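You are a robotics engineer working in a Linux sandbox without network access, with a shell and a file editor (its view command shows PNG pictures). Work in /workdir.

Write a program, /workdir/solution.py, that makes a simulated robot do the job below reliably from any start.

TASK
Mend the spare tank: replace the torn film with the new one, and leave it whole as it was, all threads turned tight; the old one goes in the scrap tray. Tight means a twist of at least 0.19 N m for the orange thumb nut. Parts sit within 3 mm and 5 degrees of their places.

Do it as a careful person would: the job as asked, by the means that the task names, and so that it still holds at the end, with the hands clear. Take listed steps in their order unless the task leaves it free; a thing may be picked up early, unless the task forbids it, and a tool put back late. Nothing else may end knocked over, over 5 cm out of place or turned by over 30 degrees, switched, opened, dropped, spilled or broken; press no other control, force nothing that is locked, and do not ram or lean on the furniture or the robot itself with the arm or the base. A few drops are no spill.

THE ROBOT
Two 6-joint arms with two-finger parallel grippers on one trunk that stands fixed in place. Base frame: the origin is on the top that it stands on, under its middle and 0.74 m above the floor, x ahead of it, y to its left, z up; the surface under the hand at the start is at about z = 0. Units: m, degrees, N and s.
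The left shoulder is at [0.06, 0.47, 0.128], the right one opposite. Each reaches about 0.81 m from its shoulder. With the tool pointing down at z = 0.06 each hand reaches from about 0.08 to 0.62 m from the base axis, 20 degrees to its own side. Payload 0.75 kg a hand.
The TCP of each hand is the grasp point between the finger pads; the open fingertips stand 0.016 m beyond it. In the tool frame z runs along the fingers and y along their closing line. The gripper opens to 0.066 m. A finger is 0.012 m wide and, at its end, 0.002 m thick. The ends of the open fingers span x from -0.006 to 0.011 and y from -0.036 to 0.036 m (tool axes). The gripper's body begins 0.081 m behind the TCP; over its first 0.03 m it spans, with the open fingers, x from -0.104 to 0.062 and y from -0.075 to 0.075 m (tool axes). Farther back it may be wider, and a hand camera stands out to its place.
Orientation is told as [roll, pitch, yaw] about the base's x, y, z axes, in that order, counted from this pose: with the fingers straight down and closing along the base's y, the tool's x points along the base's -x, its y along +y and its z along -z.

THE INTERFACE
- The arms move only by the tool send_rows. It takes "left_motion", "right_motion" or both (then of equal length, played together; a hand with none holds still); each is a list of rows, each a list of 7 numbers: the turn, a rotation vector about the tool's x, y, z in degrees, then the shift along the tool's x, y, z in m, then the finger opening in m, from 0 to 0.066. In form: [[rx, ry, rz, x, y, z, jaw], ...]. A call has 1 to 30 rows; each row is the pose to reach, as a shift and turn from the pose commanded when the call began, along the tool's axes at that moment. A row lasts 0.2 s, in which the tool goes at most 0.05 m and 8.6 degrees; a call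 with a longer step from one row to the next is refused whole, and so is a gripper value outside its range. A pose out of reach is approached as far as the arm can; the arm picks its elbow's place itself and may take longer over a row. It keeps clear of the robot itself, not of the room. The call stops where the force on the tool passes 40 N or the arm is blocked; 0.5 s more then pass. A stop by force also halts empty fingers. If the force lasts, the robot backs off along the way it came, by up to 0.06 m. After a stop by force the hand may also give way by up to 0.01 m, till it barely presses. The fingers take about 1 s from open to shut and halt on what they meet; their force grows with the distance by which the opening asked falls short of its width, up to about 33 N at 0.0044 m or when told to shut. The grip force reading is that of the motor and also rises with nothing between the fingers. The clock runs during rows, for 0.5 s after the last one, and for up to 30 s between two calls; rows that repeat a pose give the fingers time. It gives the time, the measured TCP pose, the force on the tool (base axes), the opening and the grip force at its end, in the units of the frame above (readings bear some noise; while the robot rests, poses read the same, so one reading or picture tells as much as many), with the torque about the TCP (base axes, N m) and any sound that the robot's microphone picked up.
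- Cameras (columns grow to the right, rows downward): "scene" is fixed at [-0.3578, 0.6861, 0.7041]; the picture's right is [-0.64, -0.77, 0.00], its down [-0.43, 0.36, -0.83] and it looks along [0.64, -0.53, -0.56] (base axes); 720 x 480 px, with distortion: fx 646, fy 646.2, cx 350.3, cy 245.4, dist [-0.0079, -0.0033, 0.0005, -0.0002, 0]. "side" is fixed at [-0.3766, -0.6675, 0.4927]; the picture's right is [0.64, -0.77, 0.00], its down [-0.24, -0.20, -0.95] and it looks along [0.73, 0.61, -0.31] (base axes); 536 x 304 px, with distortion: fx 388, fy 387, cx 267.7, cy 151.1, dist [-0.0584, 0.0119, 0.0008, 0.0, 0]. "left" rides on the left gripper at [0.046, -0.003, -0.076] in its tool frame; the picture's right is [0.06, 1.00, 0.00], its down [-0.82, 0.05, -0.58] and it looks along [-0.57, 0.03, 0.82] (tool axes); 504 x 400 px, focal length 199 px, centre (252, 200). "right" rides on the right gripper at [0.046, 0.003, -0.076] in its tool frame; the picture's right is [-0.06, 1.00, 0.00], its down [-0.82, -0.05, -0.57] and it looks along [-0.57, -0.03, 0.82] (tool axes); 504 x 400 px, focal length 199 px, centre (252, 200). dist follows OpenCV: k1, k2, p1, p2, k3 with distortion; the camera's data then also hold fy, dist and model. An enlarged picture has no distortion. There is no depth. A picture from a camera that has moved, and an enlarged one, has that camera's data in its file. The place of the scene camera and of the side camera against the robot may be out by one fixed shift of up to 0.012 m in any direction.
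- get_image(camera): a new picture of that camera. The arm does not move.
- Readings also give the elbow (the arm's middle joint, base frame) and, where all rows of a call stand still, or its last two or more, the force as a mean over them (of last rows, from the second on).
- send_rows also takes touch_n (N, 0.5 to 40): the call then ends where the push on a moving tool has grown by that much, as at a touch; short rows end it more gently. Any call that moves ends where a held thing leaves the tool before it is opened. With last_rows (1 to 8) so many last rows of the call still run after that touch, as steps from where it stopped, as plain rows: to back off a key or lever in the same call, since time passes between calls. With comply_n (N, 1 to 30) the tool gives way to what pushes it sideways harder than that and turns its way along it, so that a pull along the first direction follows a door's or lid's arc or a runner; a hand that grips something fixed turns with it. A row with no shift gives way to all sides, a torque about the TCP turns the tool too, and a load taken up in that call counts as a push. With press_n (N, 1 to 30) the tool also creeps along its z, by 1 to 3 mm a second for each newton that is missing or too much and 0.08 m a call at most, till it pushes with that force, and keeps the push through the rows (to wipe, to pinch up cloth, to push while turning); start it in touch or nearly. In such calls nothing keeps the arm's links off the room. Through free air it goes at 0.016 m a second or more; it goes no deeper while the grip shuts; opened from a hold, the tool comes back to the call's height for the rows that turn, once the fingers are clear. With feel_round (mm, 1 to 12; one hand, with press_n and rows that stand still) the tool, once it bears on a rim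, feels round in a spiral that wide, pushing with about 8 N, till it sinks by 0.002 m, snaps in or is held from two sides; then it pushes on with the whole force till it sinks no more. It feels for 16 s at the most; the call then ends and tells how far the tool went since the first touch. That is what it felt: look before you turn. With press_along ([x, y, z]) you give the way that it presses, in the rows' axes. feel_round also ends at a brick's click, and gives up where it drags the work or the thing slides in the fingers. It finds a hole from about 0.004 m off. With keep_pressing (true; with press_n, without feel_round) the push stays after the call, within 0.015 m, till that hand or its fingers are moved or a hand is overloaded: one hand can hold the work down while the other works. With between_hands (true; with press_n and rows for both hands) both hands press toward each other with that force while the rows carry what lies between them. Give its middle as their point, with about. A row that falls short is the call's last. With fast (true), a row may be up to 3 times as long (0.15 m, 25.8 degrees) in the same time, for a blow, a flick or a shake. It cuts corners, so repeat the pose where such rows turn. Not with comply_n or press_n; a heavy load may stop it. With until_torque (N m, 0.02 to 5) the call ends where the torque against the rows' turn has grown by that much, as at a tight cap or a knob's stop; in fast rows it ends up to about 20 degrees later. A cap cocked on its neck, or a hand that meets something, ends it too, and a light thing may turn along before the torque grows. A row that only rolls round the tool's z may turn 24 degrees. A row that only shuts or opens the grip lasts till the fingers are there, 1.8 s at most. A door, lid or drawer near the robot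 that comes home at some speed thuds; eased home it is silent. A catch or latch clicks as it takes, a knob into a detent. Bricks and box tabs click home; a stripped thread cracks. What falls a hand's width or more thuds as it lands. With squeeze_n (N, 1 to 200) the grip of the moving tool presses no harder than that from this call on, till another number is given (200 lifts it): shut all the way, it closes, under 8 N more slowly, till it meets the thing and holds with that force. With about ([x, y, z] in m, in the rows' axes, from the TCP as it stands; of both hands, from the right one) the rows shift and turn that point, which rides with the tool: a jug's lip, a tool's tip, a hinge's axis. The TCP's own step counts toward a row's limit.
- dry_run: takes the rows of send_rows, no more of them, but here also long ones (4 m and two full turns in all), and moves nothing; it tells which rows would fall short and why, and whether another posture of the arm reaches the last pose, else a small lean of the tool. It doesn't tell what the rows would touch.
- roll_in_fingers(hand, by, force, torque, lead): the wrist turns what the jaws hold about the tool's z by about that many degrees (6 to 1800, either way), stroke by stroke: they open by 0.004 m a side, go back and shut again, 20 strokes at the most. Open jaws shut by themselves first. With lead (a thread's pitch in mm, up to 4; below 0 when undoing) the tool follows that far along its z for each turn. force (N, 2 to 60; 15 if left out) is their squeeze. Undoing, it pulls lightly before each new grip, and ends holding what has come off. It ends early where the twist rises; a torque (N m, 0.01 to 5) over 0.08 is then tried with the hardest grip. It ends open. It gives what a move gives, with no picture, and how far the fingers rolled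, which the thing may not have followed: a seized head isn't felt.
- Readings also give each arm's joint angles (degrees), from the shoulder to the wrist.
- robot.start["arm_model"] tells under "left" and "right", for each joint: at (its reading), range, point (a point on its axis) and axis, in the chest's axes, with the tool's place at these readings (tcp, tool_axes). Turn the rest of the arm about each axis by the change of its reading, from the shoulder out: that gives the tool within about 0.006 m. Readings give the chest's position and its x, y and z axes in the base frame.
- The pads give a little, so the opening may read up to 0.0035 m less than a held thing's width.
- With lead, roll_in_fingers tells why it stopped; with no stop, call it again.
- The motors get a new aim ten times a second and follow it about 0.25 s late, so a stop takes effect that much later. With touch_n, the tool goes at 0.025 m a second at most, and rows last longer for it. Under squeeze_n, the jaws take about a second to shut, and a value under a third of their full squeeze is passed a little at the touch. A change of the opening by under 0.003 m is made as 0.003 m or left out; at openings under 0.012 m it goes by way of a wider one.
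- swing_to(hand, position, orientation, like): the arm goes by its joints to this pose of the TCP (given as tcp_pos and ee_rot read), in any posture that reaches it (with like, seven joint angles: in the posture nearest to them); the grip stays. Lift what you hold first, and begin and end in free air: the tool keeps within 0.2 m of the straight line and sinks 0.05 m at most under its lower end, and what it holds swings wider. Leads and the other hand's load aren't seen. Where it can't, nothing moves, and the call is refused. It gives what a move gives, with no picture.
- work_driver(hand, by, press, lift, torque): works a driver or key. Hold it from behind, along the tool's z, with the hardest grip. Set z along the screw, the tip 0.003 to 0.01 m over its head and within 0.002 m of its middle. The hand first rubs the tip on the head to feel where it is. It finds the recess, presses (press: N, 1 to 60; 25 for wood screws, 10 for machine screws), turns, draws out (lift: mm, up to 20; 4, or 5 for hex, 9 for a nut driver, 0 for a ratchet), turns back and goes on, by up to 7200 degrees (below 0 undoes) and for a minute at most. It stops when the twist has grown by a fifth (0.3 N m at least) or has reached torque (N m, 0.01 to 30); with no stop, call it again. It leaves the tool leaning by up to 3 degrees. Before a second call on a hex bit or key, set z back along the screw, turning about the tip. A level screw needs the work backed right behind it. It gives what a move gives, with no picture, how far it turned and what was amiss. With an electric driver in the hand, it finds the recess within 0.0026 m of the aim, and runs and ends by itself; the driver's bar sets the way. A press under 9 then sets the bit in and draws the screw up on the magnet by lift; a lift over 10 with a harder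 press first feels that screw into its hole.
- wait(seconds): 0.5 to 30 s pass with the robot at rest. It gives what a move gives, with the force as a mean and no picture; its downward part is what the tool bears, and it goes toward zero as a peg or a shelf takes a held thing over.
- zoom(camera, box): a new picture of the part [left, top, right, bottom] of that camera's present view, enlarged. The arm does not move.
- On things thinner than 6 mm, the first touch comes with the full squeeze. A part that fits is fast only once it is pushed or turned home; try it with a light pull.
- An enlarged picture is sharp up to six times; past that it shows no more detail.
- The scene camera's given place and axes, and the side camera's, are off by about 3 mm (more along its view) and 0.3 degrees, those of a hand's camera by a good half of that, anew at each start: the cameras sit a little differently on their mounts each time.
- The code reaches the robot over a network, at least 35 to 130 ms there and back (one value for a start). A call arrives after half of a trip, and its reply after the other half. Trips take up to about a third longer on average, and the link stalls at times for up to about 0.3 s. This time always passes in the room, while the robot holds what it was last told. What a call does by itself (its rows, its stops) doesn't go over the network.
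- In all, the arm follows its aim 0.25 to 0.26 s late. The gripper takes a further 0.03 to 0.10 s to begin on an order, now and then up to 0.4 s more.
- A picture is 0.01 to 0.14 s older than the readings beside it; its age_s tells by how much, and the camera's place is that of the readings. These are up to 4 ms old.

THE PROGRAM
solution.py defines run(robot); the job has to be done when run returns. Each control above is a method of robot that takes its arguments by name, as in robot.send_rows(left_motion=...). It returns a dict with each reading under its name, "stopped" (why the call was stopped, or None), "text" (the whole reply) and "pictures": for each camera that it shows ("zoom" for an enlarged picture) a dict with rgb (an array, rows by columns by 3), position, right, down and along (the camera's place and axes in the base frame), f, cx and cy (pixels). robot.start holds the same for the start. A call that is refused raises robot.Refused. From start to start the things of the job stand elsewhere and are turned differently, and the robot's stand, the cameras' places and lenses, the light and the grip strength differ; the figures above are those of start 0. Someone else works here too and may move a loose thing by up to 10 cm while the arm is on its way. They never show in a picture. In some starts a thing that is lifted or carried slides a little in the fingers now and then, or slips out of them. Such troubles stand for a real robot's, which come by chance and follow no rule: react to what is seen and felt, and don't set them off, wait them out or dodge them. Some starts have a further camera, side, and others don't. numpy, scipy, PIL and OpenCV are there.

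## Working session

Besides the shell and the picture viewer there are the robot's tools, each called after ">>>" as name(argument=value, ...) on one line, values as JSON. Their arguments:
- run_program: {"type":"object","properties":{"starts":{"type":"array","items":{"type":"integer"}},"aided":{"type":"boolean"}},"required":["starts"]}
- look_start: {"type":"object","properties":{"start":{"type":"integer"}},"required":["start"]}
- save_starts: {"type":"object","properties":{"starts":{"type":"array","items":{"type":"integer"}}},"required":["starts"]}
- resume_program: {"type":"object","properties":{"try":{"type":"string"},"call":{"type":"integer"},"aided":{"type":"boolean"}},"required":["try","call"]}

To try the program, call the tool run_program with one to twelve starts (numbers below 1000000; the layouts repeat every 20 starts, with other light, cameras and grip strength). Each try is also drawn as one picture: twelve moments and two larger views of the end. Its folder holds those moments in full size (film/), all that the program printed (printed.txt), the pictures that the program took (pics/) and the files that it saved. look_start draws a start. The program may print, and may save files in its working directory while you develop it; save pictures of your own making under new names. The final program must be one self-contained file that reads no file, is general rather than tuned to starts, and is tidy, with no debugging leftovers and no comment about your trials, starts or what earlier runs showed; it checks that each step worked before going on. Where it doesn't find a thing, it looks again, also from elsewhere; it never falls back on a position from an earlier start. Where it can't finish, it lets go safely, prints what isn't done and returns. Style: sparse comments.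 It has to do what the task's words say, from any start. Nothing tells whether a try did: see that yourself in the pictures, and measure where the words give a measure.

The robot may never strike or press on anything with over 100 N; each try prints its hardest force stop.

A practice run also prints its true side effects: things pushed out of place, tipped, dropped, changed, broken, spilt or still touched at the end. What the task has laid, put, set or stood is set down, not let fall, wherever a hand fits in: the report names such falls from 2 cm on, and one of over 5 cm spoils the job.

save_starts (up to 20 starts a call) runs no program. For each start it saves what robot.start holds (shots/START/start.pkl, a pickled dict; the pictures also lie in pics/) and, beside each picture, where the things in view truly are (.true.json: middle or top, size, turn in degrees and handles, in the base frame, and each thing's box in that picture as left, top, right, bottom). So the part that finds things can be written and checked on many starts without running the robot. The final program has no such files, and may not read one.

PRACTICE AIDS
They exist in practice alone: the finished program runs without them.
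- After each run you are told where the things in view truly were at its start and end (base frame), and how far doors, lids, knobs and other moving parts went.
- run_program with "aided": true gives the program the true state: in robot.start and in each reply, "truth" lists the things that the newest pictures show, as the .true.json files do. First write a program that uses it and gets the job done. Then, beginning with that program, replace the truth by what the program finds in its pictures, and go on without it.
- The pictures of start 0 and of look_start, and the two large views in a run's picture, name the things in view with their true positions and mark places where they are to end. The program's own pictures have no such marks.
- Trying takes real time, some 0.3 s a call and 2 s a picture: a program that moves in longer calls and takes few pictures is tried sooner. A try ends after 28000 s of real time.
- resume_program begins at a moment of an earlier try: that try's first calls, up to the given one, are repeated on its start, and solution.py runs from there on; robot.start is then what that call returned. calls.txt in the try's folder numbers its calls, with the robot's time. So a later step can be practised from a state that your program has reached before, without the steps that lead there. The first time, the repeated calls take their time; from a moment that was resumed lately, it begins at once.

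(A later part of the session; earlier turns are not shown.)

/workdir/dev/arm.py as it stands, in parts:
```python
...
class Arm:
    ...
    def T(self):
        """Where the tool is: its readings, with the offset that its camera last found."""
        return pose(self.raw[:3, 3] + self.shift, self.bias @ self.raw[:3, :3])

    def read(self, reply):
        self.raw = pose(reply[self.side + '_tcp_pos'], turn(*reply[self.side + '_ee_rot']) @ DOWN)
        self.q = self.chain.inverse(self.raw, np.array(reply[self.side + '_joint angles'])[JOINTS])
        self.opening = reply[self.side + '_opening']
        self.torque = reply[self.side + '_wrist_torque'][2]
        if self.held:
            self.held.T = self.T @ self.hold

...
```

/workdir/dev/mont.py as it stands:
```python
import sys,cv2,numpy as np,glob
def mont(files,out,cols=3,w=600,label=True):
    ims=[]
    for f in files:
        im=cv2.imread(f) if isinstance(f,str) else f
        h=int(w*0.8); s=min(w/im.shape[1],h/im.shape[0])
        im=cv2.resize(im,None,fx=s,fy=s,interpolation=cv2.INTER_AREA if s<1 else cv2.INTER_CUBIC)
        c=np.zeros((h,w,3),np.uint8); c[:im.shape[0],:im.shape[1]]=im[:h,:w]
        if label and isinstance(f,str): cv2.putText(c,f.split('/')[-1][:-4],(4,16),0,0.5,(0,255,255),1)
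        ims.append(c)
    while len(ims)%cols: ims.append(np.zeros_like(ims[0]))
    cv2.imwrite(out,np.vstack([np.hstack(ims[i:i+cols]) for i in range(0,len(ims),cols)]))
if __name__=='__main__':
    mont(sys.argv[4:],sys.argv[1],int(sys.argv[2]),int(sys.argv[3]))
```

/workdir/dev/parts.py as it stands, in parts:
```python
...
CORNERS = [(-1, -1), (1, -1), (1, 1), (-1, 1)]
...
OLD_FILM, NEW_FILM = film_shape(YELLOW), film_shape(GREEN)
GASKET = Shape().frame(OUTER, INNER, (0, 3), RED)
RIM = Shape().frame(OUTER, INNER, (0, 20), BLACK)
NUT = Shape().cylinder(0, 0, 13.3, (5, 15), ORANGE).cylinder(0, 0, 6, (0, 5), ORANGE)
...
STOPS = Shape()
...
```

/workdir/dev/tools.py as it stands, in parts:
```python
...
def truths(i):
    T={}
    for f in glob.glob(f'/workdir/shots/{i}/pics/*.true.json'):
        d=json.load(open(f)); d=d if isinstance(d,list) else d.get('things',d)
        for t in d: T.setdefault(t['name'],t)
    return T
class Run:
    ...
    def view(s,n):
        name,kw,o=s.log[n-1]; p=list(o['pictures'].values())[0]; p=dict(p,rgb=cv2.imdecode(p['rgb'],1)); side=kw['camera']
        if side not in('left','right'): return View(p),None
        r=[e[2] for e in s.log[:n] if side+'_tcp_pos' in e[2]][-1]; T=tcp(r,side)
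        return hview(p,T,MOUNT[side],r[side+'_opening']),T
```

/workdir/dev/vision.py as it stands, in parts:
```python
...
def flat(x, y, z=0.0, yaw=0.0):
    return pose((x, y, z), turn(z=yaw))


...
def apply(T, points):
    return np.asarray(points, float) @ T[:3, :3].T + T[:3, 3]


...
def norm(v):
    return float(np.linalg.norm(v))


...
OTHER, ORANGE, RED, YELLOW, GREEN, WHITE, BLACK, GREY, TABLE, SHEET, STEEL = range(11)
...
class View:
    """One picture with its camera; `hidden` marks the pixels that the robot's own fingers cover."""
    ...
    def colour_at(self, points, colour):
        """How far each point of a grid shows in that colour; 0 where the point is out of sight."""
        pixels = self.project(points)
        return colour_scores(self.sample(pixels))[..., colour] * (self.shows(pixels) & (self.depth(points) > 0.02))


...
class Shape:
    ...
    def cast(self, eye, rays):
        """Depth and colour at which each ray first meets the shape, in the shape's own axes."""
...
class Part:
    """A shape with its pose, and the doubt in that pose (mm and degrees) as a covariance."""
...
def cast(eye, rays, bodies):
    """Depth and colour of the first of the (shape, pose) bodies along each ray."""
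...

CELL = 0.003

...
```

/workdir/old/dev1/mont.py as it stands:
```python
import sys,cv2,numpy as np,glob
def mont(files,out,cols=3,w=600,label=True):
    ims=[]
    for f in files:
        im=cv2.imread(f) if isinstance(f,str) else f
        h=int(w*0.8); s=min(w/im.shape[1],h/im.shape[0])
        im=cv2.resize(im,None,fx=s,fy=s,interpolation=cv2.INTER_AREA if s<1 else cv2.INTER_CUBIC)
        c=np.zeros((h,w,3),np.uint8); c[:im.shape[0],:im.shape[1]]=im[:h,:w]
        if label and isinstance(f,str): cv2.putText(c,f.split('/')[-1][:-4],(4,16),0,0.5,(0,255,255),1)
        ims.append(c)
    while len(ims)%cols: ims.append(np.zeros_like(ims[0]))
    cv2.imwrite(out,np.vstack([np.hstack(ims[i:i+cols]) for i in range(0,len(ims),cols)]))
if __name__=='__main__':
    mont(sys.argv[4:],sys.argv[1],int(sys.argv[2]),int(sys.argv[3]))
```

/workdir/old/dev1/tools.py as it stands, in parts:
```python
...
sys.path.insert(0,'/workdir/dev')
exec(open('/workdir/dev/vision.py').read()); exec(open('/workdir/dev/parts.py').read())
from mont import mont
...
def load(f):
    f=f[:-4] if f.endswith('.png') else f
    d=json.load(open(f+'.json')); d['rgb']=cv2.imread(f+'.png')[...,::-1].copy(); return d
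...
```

>>> run_program(starts=[20,21,22,23,24,25,26,27,28,29], aided=true)

```text
start 20: the program ran to its end; ended at 18 s after 15 calls; force stops 0; side effects: none; picture: runs/009_start20/film.png
truly, at the start (base frame, m): new film middle [0.47, -0.322, 0.01], turned 95.0 degrees; red gasket middle [0.24, 0.06, 0.021], turned -90.0 degrees; black tank rim middle [0.24, 0.06, 0.025], turned -90.0 degrees; orange thumb nut middle [0.191, 0.136, 0.042], turned -90.0 degrees; orange thumb nut middle [0.192, -0.015, 0.042], turned -90.0 degrees; orange thumb nut middle [0.288, 0.136, 0.042], turned -90.0 degrees; orange thumb nut middle [0.289, -0.015, 0.042], turned -90.0 degrees; torn film middle [0.24, 0.06, 0.018], turned -90.0 degrees; scrap top [0.365, 0.43, 0.004], turned -90.0 degrees; leaflet middle [0.449, 0.053, 0.133], turned -87.0 degrees; wooden rest middle [0.35, -0.28, 0.004], turned -90.0 degrees; steel bottom plate middle [0.24, 0.06, 0.024], turned -90.0 degrees; scrap tray middle [0.365, 0.43, 0.015], turned -90.0 degrees
truly, at the end (base frame, m): new film middle [0.47, -0.322, 0.01], turned 95.0 degrees; red gasket middle [0.24, 0.06, 0.021], turned -90.0 degrees; black tank rim middle [0.24, 0.06, 0.025], turned -90.0 degrees; orange thumb nut middle [0.191, 0.136, 0.042], turned -90.0 degrees; orange thumb nut middle [0.192, -0.015, 0.042], turned -90.0 degrees; orange thumb nut middle [0.288, 0.136, 0.042], turned -90.0 degrees; orange thumb nut middle [0.289, -0.015, 0.042], turned -90.0 degrees; torn film middle [0.24, 0.06, 0.018], turned -90.0 degrees; scrap top [0.365, 0.43, 0.004], turned -90.0 degrees; scrap tray middle [0.365, 0.43, 0.015], turned -90.0 degrees; wooden rest middle [0.35, -0.28, 0.004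], turned -90.0 degrees

start 21: the program ran to its end; ended at 18 s after 15 calls; force stops 0; side effects: none; picture: runs/009_start21/film.png
truly, at the start (base frame, m): new film middle [0.369, -0.35, 0.016], turned -167.0 degrees; red gasket middle [0.24, 0.01, 0.021], turned -90.0 degrees; black tank rim middle [0.24, 0.01, 0.025], turned -90.0 degrees; orange thumb nut middle [0.191, 0.086, 0.042], turned -90.0 degrees; orange thumb nut middle [0.192, -0.065, 0.042], turned -90.0 degrees; orange thumb nut middle [0.288, 0.086, 0.042], turned -90.0 degrees; orange thumb nut middle [0.289, -0.065, 0.042], turned -90.0 degrees; torn film middle [0.24, 0.01, 0.018], turned -90.0 degrees; scrap top [0.365, 0.38, 0.004], turned -90.0 degrees; leaflet middle [0.496, -0.011, 0.133], turned -94.0 degrees; steel bottom plate middle [0.24, 0.01, 0.024], turned -90.0 degrees; wooden rest middle [0.35, -0.33, 0.004], turned -90.0 degrees; scrap tray middle [0.365, 0.38, 0.015], turned -90.0 degrees
truly, at the end (base frame, m): new film middle [0.369, -0.35, 0.016], turned -167.0 degrees; red gasket middle [0.24, 0.01, 0.021], turned -90.0 degrees; black tank rim middle [0.24, 0.01, 0.025], turned -90.0 degrees; orange thumb nut middle [0.191, 0.086, 0.042], turned -90.0 degrees; orange thumb nut middle [0.192, -0.065, 0.042], turned -90.0 degrees; orange thumb nut middle [0.288, 0.086, 0.042], turned -90.0 degrees; orange thumb nut middle [0.289, -0.065, 0.042], turned -90.0 degrees; torn film middle [0.24, 0.01, 0.018], turned -90.0 degrees; scrap top [0.365, 0.38, 0.004], turned -90.0 degrees; scrap tray middle [0.365, 0.38, 0.015], turned -90.0 degrees; wooden rest middle [0.35, -0.33, 0.004], turned -90.0 degrees

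start 22: the program ran to its end; ended at 17 s after 15 calls; force stops 0; side effects: none; picture: runs/009_start22/film.png
truly, at the start (base frame, m): new film middle [0.195, -0.148, 0.014], turned 61.0 degrees; red gasket middle [0.19, 0.11, 0.021], turned -90.0 degrees; black tank rim middle [0.19, 0.11, 0.025], turned -90.0 degrees; orange thumb nut middle [0.141, 0.186, 0.042], turned -90.0 degrees; orange thumb nut middle [0.141, 0.035, 0.042], turned -90.0 degrees; orange thumb nut middle [0.238, 0.186, 0.042], turned -90.0 degrees; orange thumb nut middle [0.238, 0.035, 0.042], turned -90.0 degrees; torn film middle [0.19, 0.11, 0.018], turned -90.0 degrees; scrap top [0.315, 0.48, 0.004], turned -90.0 degrees; leaflet middle [0.424, 0.083, 0.133], turned -87.0 degrees; steel bottom plate middle [0.19, 0.11, 0.024], turned -90.0 degrees; scrap tray middle [0.315, 0.48, 0.015], turned -90.0 degrees; wooden rest middle [0.3, -0.23, 0.004], turned -90.0 degrees
truly, at the end (base frame, m): new film middle [0.195, -0.148, 0.014], turned 61.0 degrees; red gasket middle [0.19, 0.11, 0.021], turned -90.0 degrees; black tank rim middle [0.19, 0.11, 0.025], turned -90.0 degrees; orange thumb nut middle [0.141, 0.186, 0.042], turned -90.0 degrees; orange thumb nut middle [0.141, 0.035, 0.042], turned -90.0 degrees; orange thumb nut middle [0.238, 0.186, 0.042], turned -90.0 degrees; orange thumb nut middle [0.238, 0.035, 0.042], turned -90.0 degrees; torn film middle [0.19, 0.11, 0.018], turned -90.0 degrees; scrap top [0.315, 0.48, 0.004], turned -90.0 degrees; scrap tray middle [0.315, 0.48, 0.015], turned -90.0 degrees; wooden rest middle [0.3, -0.23, 0.004], turned -90.0 degrees

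start 23: the program ran to its end; ended at 16 s after 15 calls; force stops 0; side effects: none; picture: runs/009_start23/film.png
truly, at the start (base frame, m): new film middle [0.084, -0.252, 0.015], turned 10.0 degrees; red gasket middle [0.14, 0.01, 0.021], turned -90.0 degrees; black tank rim middle [0.14, 0.01, 0.025], turned -90.0 degrees; orange thumb nut middle [0.091, 0.086, 0.042], turned -90.0 degrees; orange thumb nut middle [0.092, -0.065, 0.042], turned -90.0 degrees; orange thumb nut middle [0.188, 0.086, 0.042], turned -90.0 degrees; orange thumb nut middle [0.189, -0.065, 0.042], turned -90.0 degrees; torn film middle [0.14, 0.01, 0.018], turned -90.0 degrees; scrap top [0.265, 0.38, 0.004], turned -90.0 degrees; leaflet middle [0.387, 0.001, 0.133], turned -93.0 degrees; wooden rest middle [0.186, -0.3, 0.004], turned -86.0 degrees; scrap tray middle [0.265, 0.38, 0.015], turned -90.0 degrees; steel bottom plate middle [0.14, 0.01, 0.024], turned -90.0 degrees
truly, at the end (base frame, m): new film middle [0.084, -0.252, 0.015], turned 10.0 degrees; red gasket middle [0.14, 0.01, 0.021], turned -90.0 degrees; black tank rim middle [0.14, 0.01, 0.025], turned -90.0 degrees; orange thumb nut middle [0.091, 0.086, 0.042], turned -90.0 degrees; orange thumb nut middle [0.092, -0.065, 0.042], turned -90.0 degrees; orange thumb nut middle [0.188, 0.086, 0.042], turned -90.0 degrees; orange thumb nut middle [0.189, -0.065, 0.042], turned -90.0 degrees; torn film middle [0.14, 0.01, 0.018], turned -90.0 degrees; scrap top [0.265, 0.38, 0.004], turned -90.0 degrees; scrap tray middle [0.265, 0.38, 0.015], turned -90.0 degrees; wooden rest middle [0.186, -0.3, 0.004], turned -86.0 degrees

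start 24: the program ran to its end; ended at 17 s after 15 calls; force stops 0; side effects: none; picture: runs/009_start24/film.png
truly, at the start (base frame, m): new film middle [0.258, -0.429, 0.017], turned 95.0 degrees; red gasket middle [0.14, 0.01, 0.021], turned -90.0 degrees; black tank rim middle [0.14, 0.01, 0.025], turned -90.0 degrees; orange thumb nut middle [0.091, 0.086, 0.042], turned -90.0 degrees; orange thumb nut middle [0.092, -0.065, 0.042], turned -90.0 degrees; orange thumb nut middle [0.188, 0.086, 0.042], turned -90.0 degrees; orange thumb nut middle [0.189, -0.065, 0.042], turned -90.0 degrees; torn film middle [0.14, 0.01, 0.018], turned -90.0 degrees; scrap top [0.265, 0.38, 0.004], turned -90.0 degrees; leaflet middle [0.379, -0.009, 0.133], turned -94.0 degrees; wooden rest middle [0.25, -0.33, 0.004], turned -90.0 degrees; steel bottom plate middle [0.14, 0.01, 0.024], turned -90.0 degrees; scrap tray middle [0.265, 0.38, 0.015], turned -90.0 degrees
truly, at the end (base frame, m): new film middle [0.258, -0.429, 0.017], turned 95.0 degrees; red gasket middle [0.14, 0.01, 0.021], turned -90.0 degrees; black tank rim middle [0.14, 0.01, 0.025], turned -90.0 degrees; orange thumb nut middle [0.091, 0.086, 0.042], turned -90.0 degrees; orange thumb nut middle [0.092, -0.065, 0.042], turned -90.0 degrees; orange thumb nut middle [0.188, 0.086, 0.042], turned -90.0 degrees; orange thumb nut middle [0.189, -0.065, 0.042], turned -90.0 degrees; torn film middle [0.14, 0.01, 0.018], turned -90.0 degrees; scrap top [0.265, 0.38, 0.004], turned -90.0 degrees; scrap tray middle [0.265, 0.38, 0.015], turned -90.0 degrees; wooden rest middle [0.25, -0.33, 0.004], turned -90.0 degrees

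start 25: the program ran to its end; ended at 16 s after 15 calls; force stops 0; side effects: none; picture: runs/009_start25/film.png
truly, at the start (base frame, m): new film middle [0.051, -0.244, 0.01], turned 167.0 degrees; red gasket middle [0.14, -0.04, 0.021], turned -90.0 degrees; black tank rim middle [0.14, -0.04, 0.025], turned -90.0 degrees; orange thumb nut middle [0.091, 0.036, 0.042], turned -90.0 degrees; orange thumb nut middle [0.091, -0.115, 0.042], turned -90.0 degrees; orange thumb nut middle [0.188, 0.036, 0.042], turned -90.0 degrees; orange thumb nut middle [0.188, -0.115, 0.042], turned -90.0 degrees; torn film middle [0.14, -0.04, 0.018], turned -90.0 degrees; scrap top [0.265, 0.33, 0.004], turned -90.0 degrees; leaflet middle [0.401, -0.053, 0.133], turned -93.0 degrees; wooden rest middle [0.25, -0.38, 0.004], turned -90.0 degrees; steel bottom plate middle [0.14, -0.04, 0.024], turned -90.0 degrees; scrap tray middle [0.265, 0.33, 0.015], turned -90.0 degrees
truly, at the end (base frame, m): new film middle [0.051, -0.244, 0.01], turned 167.0 degrees; red gasket middle [0.14, -0.04, 0.021], turned -90.0 degrees; black tank rim middle [0.14, -0.04, 0.025], turned -90.0 degrees; orange thumb nut middle [0.091, 0.036, 0.042], turned -90.0 degrees; orange thumb nut middle [0.091, -0.115, 0.042], turned -90.0 degrees; orange thumb nut middle [0.188, 0.036, 0.042], turned -90.0 degrees; orange thumb nut middle [0.188, -0.115, 0.042], turned -90.0 degrees; torn film middle [0.14, -0.04, 0.018], turned -90.0 degrees; scrap top [0.265, 0.33, 0.004], turned -90.0 degrees; wooden rest middle [0.25, -0.38, 0.004], turned -90.0 degrees; scrap tray middle [0.265, 0.33, 0.015], turned -90.0 degrees

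start 26: the program ran to its end; ended at 17 s after 15 calls; force stops 0; side effects: none; picture: runs/009_start26/film.png
truly, at the start (base frame, m): new film middle [0.049, -0.204, 0.01], turned 10.0 degrees; red gasket middle [0.14, 0.06, 0.021], turned -90.0 degrees; black tank rim middle [0.14, 0.06, 0.025], turned -90.0 degrees; orange thumb nut middle [0.091, 0.136, 0.042], turned -90.0 degrees; orange thumb nut middle [0.092, -0.015, 0.042], turned -90.0 degrees; orange thumb nut middle [0.188, 0.136, 0.042], turned -90.0 degrees; orange thumb nut middle [0.189, -0.015, 0.042], turned -90.0 degrees; torn film middle [0.14, 0.06, 0.018], turned -90.0 degrees; scrap top [0.265, 0.43, 0.004], turned -90.0 degrees; leaflet middle [0.393, 0.063, 0.133], turned -93.0 degrees; steel bottom plate middle [0.14, 0.06, 0.024], turned -90.0 degrees; scrap tray middle [0.265, 0.43, 0.015], turned -90.0 degrees; wooden rest middle [0.25, -0.28, 0.004], turned -90.0 degrees
truly, at the end (base frame, m): new film middle [0.049, -0.204, 0.01], turned 10.0 degrees; red gasket middle [0.14, 0.06, 0.021], turned -90.0 degrees; black tank rim middle [0.14, 0.06, 0.025], turned -90.0 degrees; orange thumb nut middle [0.091, 0.136, 0.042], turned -90.0 degrees; orange thumb nut middle [0.092, -0.015, 0.042], turned -90.0 degrees; orange thumb nut middle [0.188, 0.136, 0.042], turned -90.0 degrees; orange thumb nut middle [0.189, -0.015, 0.042], turned -90.0 degrees; torn film middle [0.14, 0.06, 0.018], turned -90.0 degrees; scrap top [0.265, 0.43, 0.004], turned -90.0 degrees; scrap tray middle [0.265, 0.43, 0.015], turned -90.0 degrees; wooden rest middle [0.25, -0.28, 0.004], turned -90.0 degrees

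start 27: the program ran to its end; ended at 18 s after 15 calls; force stops 0; side effects: none; picture: runs/009_start27/film.png
truly, at the start (base frame, m): new film middle [0.288, -0.283, 0.018], turned -75.0 degrees; red gasket middle [0.24, 0.11, 0.021], turned -90.0 degrees; black tank rim middle [0.24, 0.11, 0.025], turned -90.0 degrees; orange thumb nut middle [0.191, 0.186, 0.042], turned -90.0 degrees; orange thumb nut middle [0.191, 0.035, 0.042], turned -90.0 degrees; orange thumb nut middle [0.288, 0.186, 0.042], turned -90.0 degrees; orange thumb nut middle [0.288, 0.035, 0.042], turned -90.0 degrees; torn film middle [0.24, 0.11, 0.018], turned -90.0 degrees; scrap top [0.365, 0.48, 0.004], turned -90.0 degrees; leaflet middle [0.463, 0.113, 0.133], turned -91.0 degrees; scrap tray middle [0.365, 0.48, 0.015], turned -90.0 degrees; steel bottom plate middle [0.24, 0.11, 0.024], turned -90.0 degrees; wooden rest middle [0.324, -0.296, 0.004], turned -109.0 degrees
truly, at the end (base frame, m): new film middle [0.288, -0.283, 0.018], turned -75.0 degrees; red gasket middle [0.24, 0.11, 0.021], turned -90.0 degrees; black tank rim middle [0.24, 0.11, 0.025], turned -90.0 degrees; orange thumb nut middle [0.191, 0.186, 0.042], turned -90.0 degrees; orange thumb nut middle [0.191, 0.035, 0.042], turned -90.0 degrees; orange thumb nut middle [0.288, 0.186, 0.042], turned -90.0 degrees; orange thumb nut middle [0.288, 0.035, 0.042], turned -90.0 degrees; torn film middle [0.24, 0.11, 0.018], turned -90.0 degrees; scrap top [0.365, 0.48, 0.004], turned -90.0 degrees; scrap tray middle [0.365, 0.48, 0.015], turned -90.0 degrees; wooden rest middle [0.324, -0.296, 0.004], turned -109.0 degrees

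start 28: the program ran to its end; ended at 17 s after 15 calls; force stops 0; side effects: none; picture: runs/009_start28/film.png
truly, at the start (base frame, m): new film middle [0.264, -0.312, 0.015], turned -25.0 degrees; red gasket middle [0.14, 0.11, 0.021], turned -90.0 degrees; black tank rim middle [0.14, 0.11, 0.025], turned -90.0 degrees; orange thumb nut middle [0.091, 0.186, 0.042], turned -90.0 degrees; orange thumb nut middle [0.091, 0.035, 0.042], turned -90.0 degrees; orange thumb nut middle [0.188, 0.186, 0.042], turned -90.0 degrees; orange thumb nut middle [0.188, 0.035, 0.042], turned -90.0 degrees; torn film middle [0.14, 0.11, 0.018], turned -90.0 degrees; scrap top [0.265, 0.48, 0.004], turned -90.0 degrees; leaflet middle [0.383, 0.105, 0.133], turned -90.0 degrees; steel bottom plate middle [0.14, 0.11, 0.024], turned -90.0 degrees; wooden rest middle [0.183, -0.256, 0.004], turned -93.0 degrees; scrap tray middle [0.265, 0.48, 0.015], turned -90.0 degrees
truly, at the end (base frame, m): new film middle [0.264, -0.312, 0.015], turned -25.0 degrees; red gasket middle [0.14, 0.11, 0.021], turned -90.0 degrees; black tank rim middle [0.14, 0.11, 0.025], turned -90.0 degrees; orange thumb nut middle [0.091, 0.186, 0.042], turned -90.0 degrees; orange thumb nut middle [0.091, 0.035, 0.042], turned -90.0 degrees; orange thumb nut middle [0.188, 0.186, 0.042], turned -90.0 degrees; orange thumb nut middle [0.188, 0.035, 0.042], turned -90.0 degrees; torn film middle [0.14, 0.11, 0.018], turned -90.0 degrees; scrap top [0.265, 0.48, 0.004], turned -90.0 degrees; scrap tray middle [0.265, 0.48, 0.015], turned -90.0 degrees; wooden rest middle [0.183, -0.256, 0.004], turned -93.0 degrees; leaflet middle [0.383, 0.105, 0.133], turned -90.0 degrees

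start 29: the program ran to its end; ended at 17 s after 15 calls; force stops 0; side effects: none; picture: runs/009_start29/film.png
truly, at the start (base frame, m): new film middle [0.103, -0.219, 0.01], turned -11.0 degrees; red gasket middle [0.14, 0.06, 0.021], turned -90.0 degrees; black tank rim middle [0.14, 0.06, 0.025], turned -90.0 degrees; orange thumb nut middle [0.091, 0.136, 0.042], turned -90.0 degrees; orange thumb nut middle [0.092, -0.015, 0.042], turned -90.0 degrees; orange thumb nut middle [0.188, 0.136, 0.042], turned -90.0 degrees; orange thumb nut middle [0.189, -0.015, 0.042], turned -90.0 degrees; torn film middle [0.14, 0.06, 0.018], turned -90.0 degrees; scrap top [0.265, 0.43, 0.004], turned -90.0 degrees; leaflet middle [0.354, 0.039, 0.133], turned -89.0 degrees; steel bottom plate middle [0.14, 0.06, 0.024], turned -90.0 degrees; scrap tray middle [0.265, 0.43, 0.015], turned -90.0 degrees; wooden rest middle [0.25, -0.28, 0.004], turned -90.0 degrees
truly, at the end (base frame, m): new film middle [0.103, -0.219, 0.01], turned -11.0 degrees; red gasket middle [0.14, 0.06, 0.021], turned -90.0 degrees; black tank rim middle [0.14, 0.06, 0.025], turned -90.0 degrees; orange thumb nut middle [0.091, 0.136, 0.042], turned -90.0 degrees; orange thumb nut middle [0.092, -0.015, 0.042], turned -90.0 degrees; orange thumb nut middle [0.188, 0.136, 0.042], turned -90.0 degrees; orange thumb nut middle [0.189, -0.015, 0.042], turned -90.0 degrees; torn film middle [0.14, 0.06, 0.018], turned -90.0 degrees; scrap top [0.265, 0.43, 0.004], turned -90.0 degrees; scrap tray middle [0.265, 0.43, 0.015], turned -90.0 degrees; wooden rest middle [0.25, -0.28, 0.004], turned -90.0 degrees
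```

```bash
cd /workdir; for s in 20 21 22 23 24 25 26 27 28 29; do echo $s $(grep -h "err\|cal" runs/009_start$s/log.txt | grep -v "fit\|send" | sed 's/.*\] \(err\|cal\)//' | python3 -c "
import sys,re
print(' '.join(re.sub(r'(\d+\.\d)\d+',r'\1',re.sub(r' +',' ',l.strip())) for l in sys.stdin))"); done; ls runs/009_start20/pics; python3 dev/mont.py /tmp/m.png 4 490 $(for s in 20 25 28; do ls runs/009_start$s/pics/*scene* runs/009_start$s/pics/*left* | grep png | grep -v 000_; done)
```

```text
20 [ 0.3 -0.5 1.5] [0. 0.3 1.5] True (44.1 -1.8 -72.9 | -35.1 -0.0 86.5) [ 0.5 -0.5 0.3] [-0.7 -0.6 2.3] True (45.1 2.4 -74.2 | -35.1 -0.0 93.4) [ 0.6 -0.1 -4.1] [ 1.4 2. -3.5]
21 [1.4 0.2 0.2] [-1.4 0.3 3.8] True (45.2 -4.5 -77.0 | -35.1 -0.0 86.4) [0.5 1.4 0.2] [-0.6 -1.3 2.6] True (44.2 2.3 -74.8 | -35.1 0.0 93.5) [ 0.6 -2. -4.7] [ 2. 0.2 -3.2]
22 [-0.2 -1.2 0.5] [ 0. -1.4 -1.5] True (46.8 -2.8 -78.7 | -35.1 -0.0 86.3) [ 1.4 0.4 -4.3] [-2.2 0.5 2.7] True (44.2 3.5 -74.6 | -35.1 -0.1 93.4) [ 0.3 1.4 -1.5] [ 1.8 -1.2 -2. ]
23 [1.5 1.4 0.6] [-2.6 -1.9 4.5] True (48.0 -1.7 -76.3 | -35.1 -0.0 86.4) [-0.7 -0.3 0.3] [ 0.2 -0.6 2. ] True (46.9 3.1 -75.3 | -35.1 -0.0 93.4) [ 3.7 0.1 -6.2] [ 1.7 1.5 -0.9]
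24 [-0.5 -1. 0.1] [1.4 1.1 3.6] False (46.0 -3.0 -76.0 | -35.1 -0.0 86.5) [ 1. -0.3 1.4] [-0.9 0.3 1.5] True (45.7 3.7 -77.1 | -35.1 -0.0 93.4) [-0.2 -1.1 -3.9] [ 2.5 0.1 -3.1]
25 [ 1.8 -2.5 -0.2] [-1.5 0.9 2.3] True (44.4 -1.0 -76.1 | -35.1 0.0 86.5) [0.6 0.9 2.1] [-1.4 -1.6 -0.4] True (47.7 2.2 -77.4 | -35.1 0.0 93.4) [ 2.2 0.9 -3.7] [ 2.3 0.4 -1.4]
26 [-0.5 -0.5 1.5] [0. 1.3 0.6] True (46.0 -4.0 -77.3 | -35.1 0.0 86.4) [ 1.1 0.1 -4.2] [ 1.3 -0.3 6.2] True (45.1 5.1 -78.5 | -35.1 -0.0 93.4) [-0.4 -1. -3.2] [ 0.5 2.5 -4.7]
27 [0.4 0.2 2.1] [ 0.6 -0.5 -2. ] True (45.7 -2.7 -76.9 | -35.1 0.0 86.6) [ 0.9 0.6 -1.1] [-2.1 0. 2.9] True (47.7 2.9 -79.6 | -35.1 -0.0 93.4) [-0.3 -0.3 -0.4] [ 1.7 0.1 -3.8]
28 [-0.8 0.6 1.7] [0.1 0.5 0.9] True (47.8 -3.3 -78.9 | -35.1 0.0 86.4) [ 1. 0.3 -2.1] [-1.3 -1. 3.4] True (46.2 3.6 -77.9 | -35.1 0.0 93.5) [ 1.5 -0.9 -4.1] [ 1. 0.6 -3.8]
29 [-1. 1.8 1.6] [ 1.3 -1.9 -1.5] True (43.7 -2.8 -76.4 | -35.1 -0.0 86.5) [ 0.3 0.8 -3.1] [-0.4 0.5 2.4] True (46.6 2.9 -75.8 | -35.1 0.0 93.5) [ 0. 1.2 -0.7] [ 0.9 -1.6 -3.7]
000_left.json
000_left.png
000_right.json
000_right.png
000_scene.json
000_scene.png
000_side.json
000_side.png
003_zoom.json
003_zoom.png
004_left.json
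004_left.png
008_zoom.json
008_zoom.png
009_right.json
009_right.png
010_scene.json
010_scene.png
011_side.json
011_side.png
013_left.json
013_left.png
016_right.json
016_right.png
017_scene.json
017_scene.png
```

View /tmp/m.png

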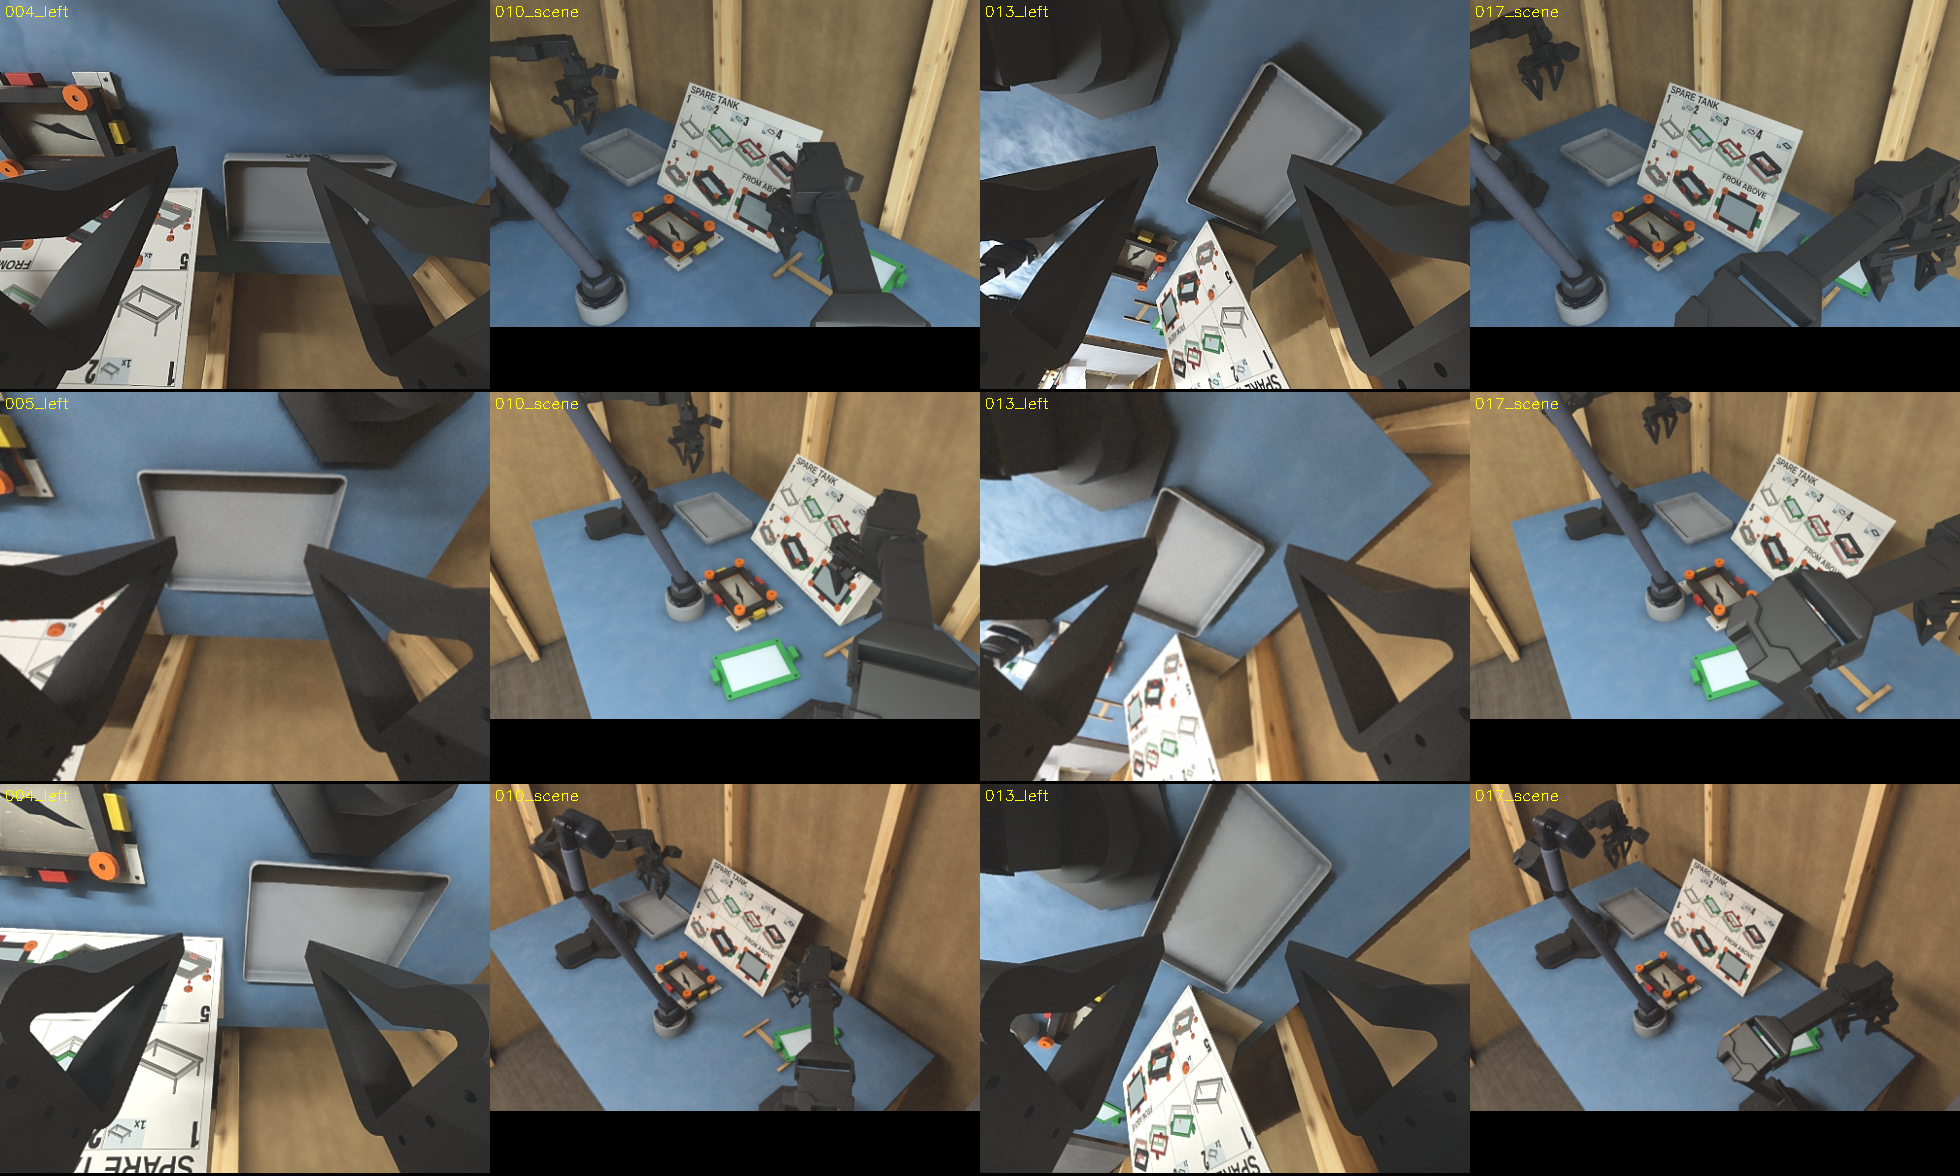

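```bash
cd /workdir; grep -h "fingers" runs/009_start*/log.txt | sed 's/.*fingers \([0-9/]*\).*/\1/' | tr '\n' ' '; python3 dev/mont.py /tmp/m.png 4 480 $(ls runs/009_start24/f0*.jpg runs/009_start23/f0*.jpg)
python3 - <<'E'
import re
s=open('/workdir/dev/vision.py').read()
s=s[:s.index('CELL = 0.003')]+'''CELL = 0.004


def level_grid(centre, half, z=0.0):
    xs, ys = (c + CELL * np.arange(-round(h / CELL), round(h / CELL) + 1) for c, h in zip(centre, half))
    return np.stack(np.broadcast_arrays(xs[None, :], ys[:, None], z), axis=-1)


def spot(views, bodies, colours, near, within, yaws, keep=3, on_table=False):
    """The likeliest places of a level group of bodies, by their coloured faces: [(score, pose), ...]."""
    half = 0.025 + max(np.linalg.norm(apply(T, shape.edges[:, :3])[:, :2], axis=1).max() for shape, T in bodies)
    plan, eye = level_grid((0, 0), (half, half)), np.array([0, 0, 10.0])
    depth, colour = (a.reshape(plan.shape[:2]) for a in cast(eye, plan.reshape(-1, 3) - eye, bodies))
    middle, total = (len(plan) - 1) / 2, 0.0
    for c in colours:
        mask = np.float32(colour == c)
        ring = cv2.dilate(mask, np.ones((9, 9))) - cv2.dilate(mask, np.ones((3, 3)))
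        kernel = mask / mask.sum() - ring / ring.sum()
        grid = level_grid(near, np.add(within, half), eye[2] * (1 - np.median(depth[colour == c])))
        image = np.mean([v.colour_at(grid, c) - on_table * v.colour_at(grid, TABLE) for v in views], axis=0)
        turned = (cv2.warpAffine(kernel, cv2.getRotationMatrix2D((middle, middle), -yaw, 1), mask.shape) for yaw in yaws)
        total = total + np.array([cv2.filter2D(np.float32(image), -1, k, borderType=cv2.BORDER_CONSTANT) for k in turned])
    best = total.max(0) / len(colours) * np.all(np.abs(grid[..., :2] - near) <= within, axis=-1)
    found = []
    for _ in range(keep):
        at = np.unravel_index(best.argmax(), best.shape)
        found.append((float(best[at]), flat(*grid[at][:2], 0, yaws[total[:, at[0], at[1]].argmax()])))
        best[np.linalg.norm(grid - grid[at], axis=-1) < 0.02] = 0
    return found
'''
open('/workdir/dev/vision.py','w').write(s)
E
cat >> dev/tools.py <<'E'
def allviews():
    """(label, truths, {name: View})"""
    for i in range(20):
        s=pickle.load(open(f'/workdir/shots/{i}/start.pkl','rb'))
        yield i,truths(i),{c:View(p) for c,p in s['pictures'].items() if c in('scene','side')}
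    for d in sorted(glob.glob('/workdir/runs/009_start*')):
        i=int(d.split('start')[1]); R=Run(d.split('/')[-1])
        V={c:View(dict(p,rgb=cv2.imdecode(p['rgb'],1))) for c,p in R.start['pictures'].items() if c in('scene','side')}
        for n,(name,kw,o) in enumerate(R.log):
            if name=='get_image': V[kw['camera']+str(n+1)]=R.view(n+1)[0]
        yield i,truths(i%20),V
STUDS=np.array([[sx*.0485,sy*.0755,0] for sx,sy in CORNERS])
E
cat > dev/t3.py <<'E'
from tools import *
import time
def tank(T):
    return [Part('stops',STOPS,T),Part('old',OLD_FILM,T@flat(0,0,.008)),Part('gasket',GASKET,T@flat(0,0,.012)),Part('rim',RIM,T@flat(0,0,.015))]+[Part('nut',NUT,T@flat(*s[:2],.035)) for s in STUDS]
B=[(p.shape,p.T) for p in tank(np.eye(4))]
for i,tr,V in allviews():
    c=np.array(tr['black tank rim']['centre'][:2]); out=[]
    for n,v in V.items():
        f=spot([v],B,[ORANGE,RED,YELLOW],(.25,0),(.3,.35),range(-12,13,6))
        d=[norm(T[:2,3]-c)*1000 for s,T in f]
        out.append('%s %.2f@%.0f'%(n,f[0][0],d[0])+(' (%.2f)'%max([s for (s,T),dd in zip(f,d) if dd>40]+[0])))
    print(i,' | '.join(out))
E
time python3 dev/t3.py
```

```text
149/176 175/179 156/179 178/179 180/180 176/178 164/180 180/180 139/176 180/180 164/177 177/180 177/180 179/179 150/180 180/180 179/180 180/180 178/180 180/180 0 scene 0.77@2 (0.19) | side 0.51@24 (0.35)
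1 scene 0.81@6 (0.17) | side 0.72@6 (0.17)
2 scene 0.67@2 (0.19) | side 0.76@7 (0.15)
3 scene 0.84@14 (0.17) | side 0.71@6 (0.00)
4 scene 0.72@8 (0.16) | side 0.56@8 (0.16)
5 scene 0.84@19 (0.17) | side 0.60@10 (0.00)
6 scene 0.81@12 (0.00) | side 0.62@24 (0.00)
7 scene 0.85@6 (0.17) | side 0.46@26 (0.00)
8 scene 0.86@3 (0.17) | side 0.73@15 (0.18)
9 scene 0.86@2 (0.00) | side 0.79@12 (0.18)
10 scene 0.80@13 (0.00) | side 0.76@4 (0.17)
11 scene 0.83@12 (0.00) | side 0.75@8 (0.17)
12 scene 0.78@16 (0.18) | side 0.70@18 (0.17)
13 scene 0.82@29 (0.17) | side 0.60@22 (0.00)
14 scene 0.84@17 (0.17) | side 0.80@9 (0.18)
15 scene 0.90@9 (0.17) | side 0.57@6 (0.00)
16 scene 0.83@9 (0.17) | side 0.54@13 (0.17)
17 scene 0.74@12 (0.00) | side 0.52@22 (0.30)
18 scene 0.78@17 (0.00) | side 0.76@0 (0.17)
19 scene 0.78@12 (0.16) | side 0.58@21 (0.00)
20 scene 0.76@16 (0.17) | side 0.56@13 (0.00) | left4 0.38@24 (0.16) | right8 0.21@12 (0.00) | scene9 0.76@16 (0.16) | side10 0.54@13 (0.00) | left12 0.33@31 (0.15) | right14 0.33@13 (0.13) | scene15 0.75@16 (0.16)
21 scene 0.79@19 (0.00) | side 0.56@23 (0.19) | left4 0.36@30 (0.00) | right8 0.40@6 (0.00) | scene9 0.78@19 (0.00) | side10 0.56@23 (0.00) | left12 0.33@14 (0.17) | right14 0.29@22 (0.13) | scene15 0.78@19 (0.00)
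22 scene 0.85@4 (0.17) | side 0.66@13 (0.00) | left4 0.60@15 (0.00) | right8 0.01@123 (0.01) | scene9 0.85@4 (0.17) | side10 0.75@13 (0.17) | left12 0.09@20 (0.08) | right14 0.22@47 (0.22) | scene15 0.85@4 (0.00)
23 scene 0.76@14 (0.16) | side 0.74@6 (0.20) | left4 0.09@26 (0.08) | right8 0.15@54 (0.15) | scene9 0.76@14 (0.16) | side10 0.75@6 (0.20) | left12 0.07@151 (0.07) | right14 0.02@468 (0.02) | scene15 0.76@14 (0.16)
24 scene 0.80@3 (0.00) | side 0.71@15 (0.16) | left4 0.20@10 (0.00) | right8 0.22@28 (0.00) | scene9 0.80@3 (0.00) | side10 0.71@15 (0.16) | left12 0.06@119 (0.06) | right14 0.01@453 (0.01) | scene15 0.80@3 (0.00)
25 scene 0.81@4 (0.16) | side 0.63@16 (0.00) | left4 0.17@28 (0.15) | right8 0.36@38 (0.18) | scene9 0.82@4 (0.16) | side10 0.64@16 (0.00) | left12 0.06@488 (0.06) | right14 0.03@419 (0.03) | scene15 0.62@2 (0.16)
26 scene 0.91@8 (0.18) | side 0.76@6 (0.18) | left4 0.36@8 (0.18) | right8 0.05@164 (0.05) | scene9 0.91@8 (0.18) | side10 0.75@6 (0.18) | left12 0.04@146 (0.04) | right14 0.02@498 (0.02) | scene15 0.91@8 (0.18)
27 scene 0.83@10 (0.17) | side 0.47@12 (0.00) | left4 0.56@33 (0.17) | right8 0.01@500 (0.01) | scene9 0.83@10 (0.17) | side10 0.47@12 (0.00) | left12 0.20@81 (0.20) | right14 0.26@74 (0.26) | scene15 0.51@10 (0.16)
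28 scene 0.85@6 (0.17) | side 0.72@15 (0.18) | left4 0.41@3 (0.00) | right8 0.01@481 (0.01) | scene9 0.85@6 (0.00) | side10 0.72@15 (0.00) | left12 0.06@118 (0.06) | right14 0.04@494 (0.04) | scene15 0.85@6 (0.00)
29 scene 0.83@2 (0.00) | side 0.68@17 (0.16) | left4 0.40@4 (0.17) | right8 0.05@231 (0.05) | scene9 0.83@2 (0.00) | side10 0.68@17 (0.16) | left12 0.05@448 (0.05) | right14 0.03@136 (0.03) | scene15 0.83@2 (0.00)
real	0m14.550s
user	0m14.687s
sys	0m0.184s
```

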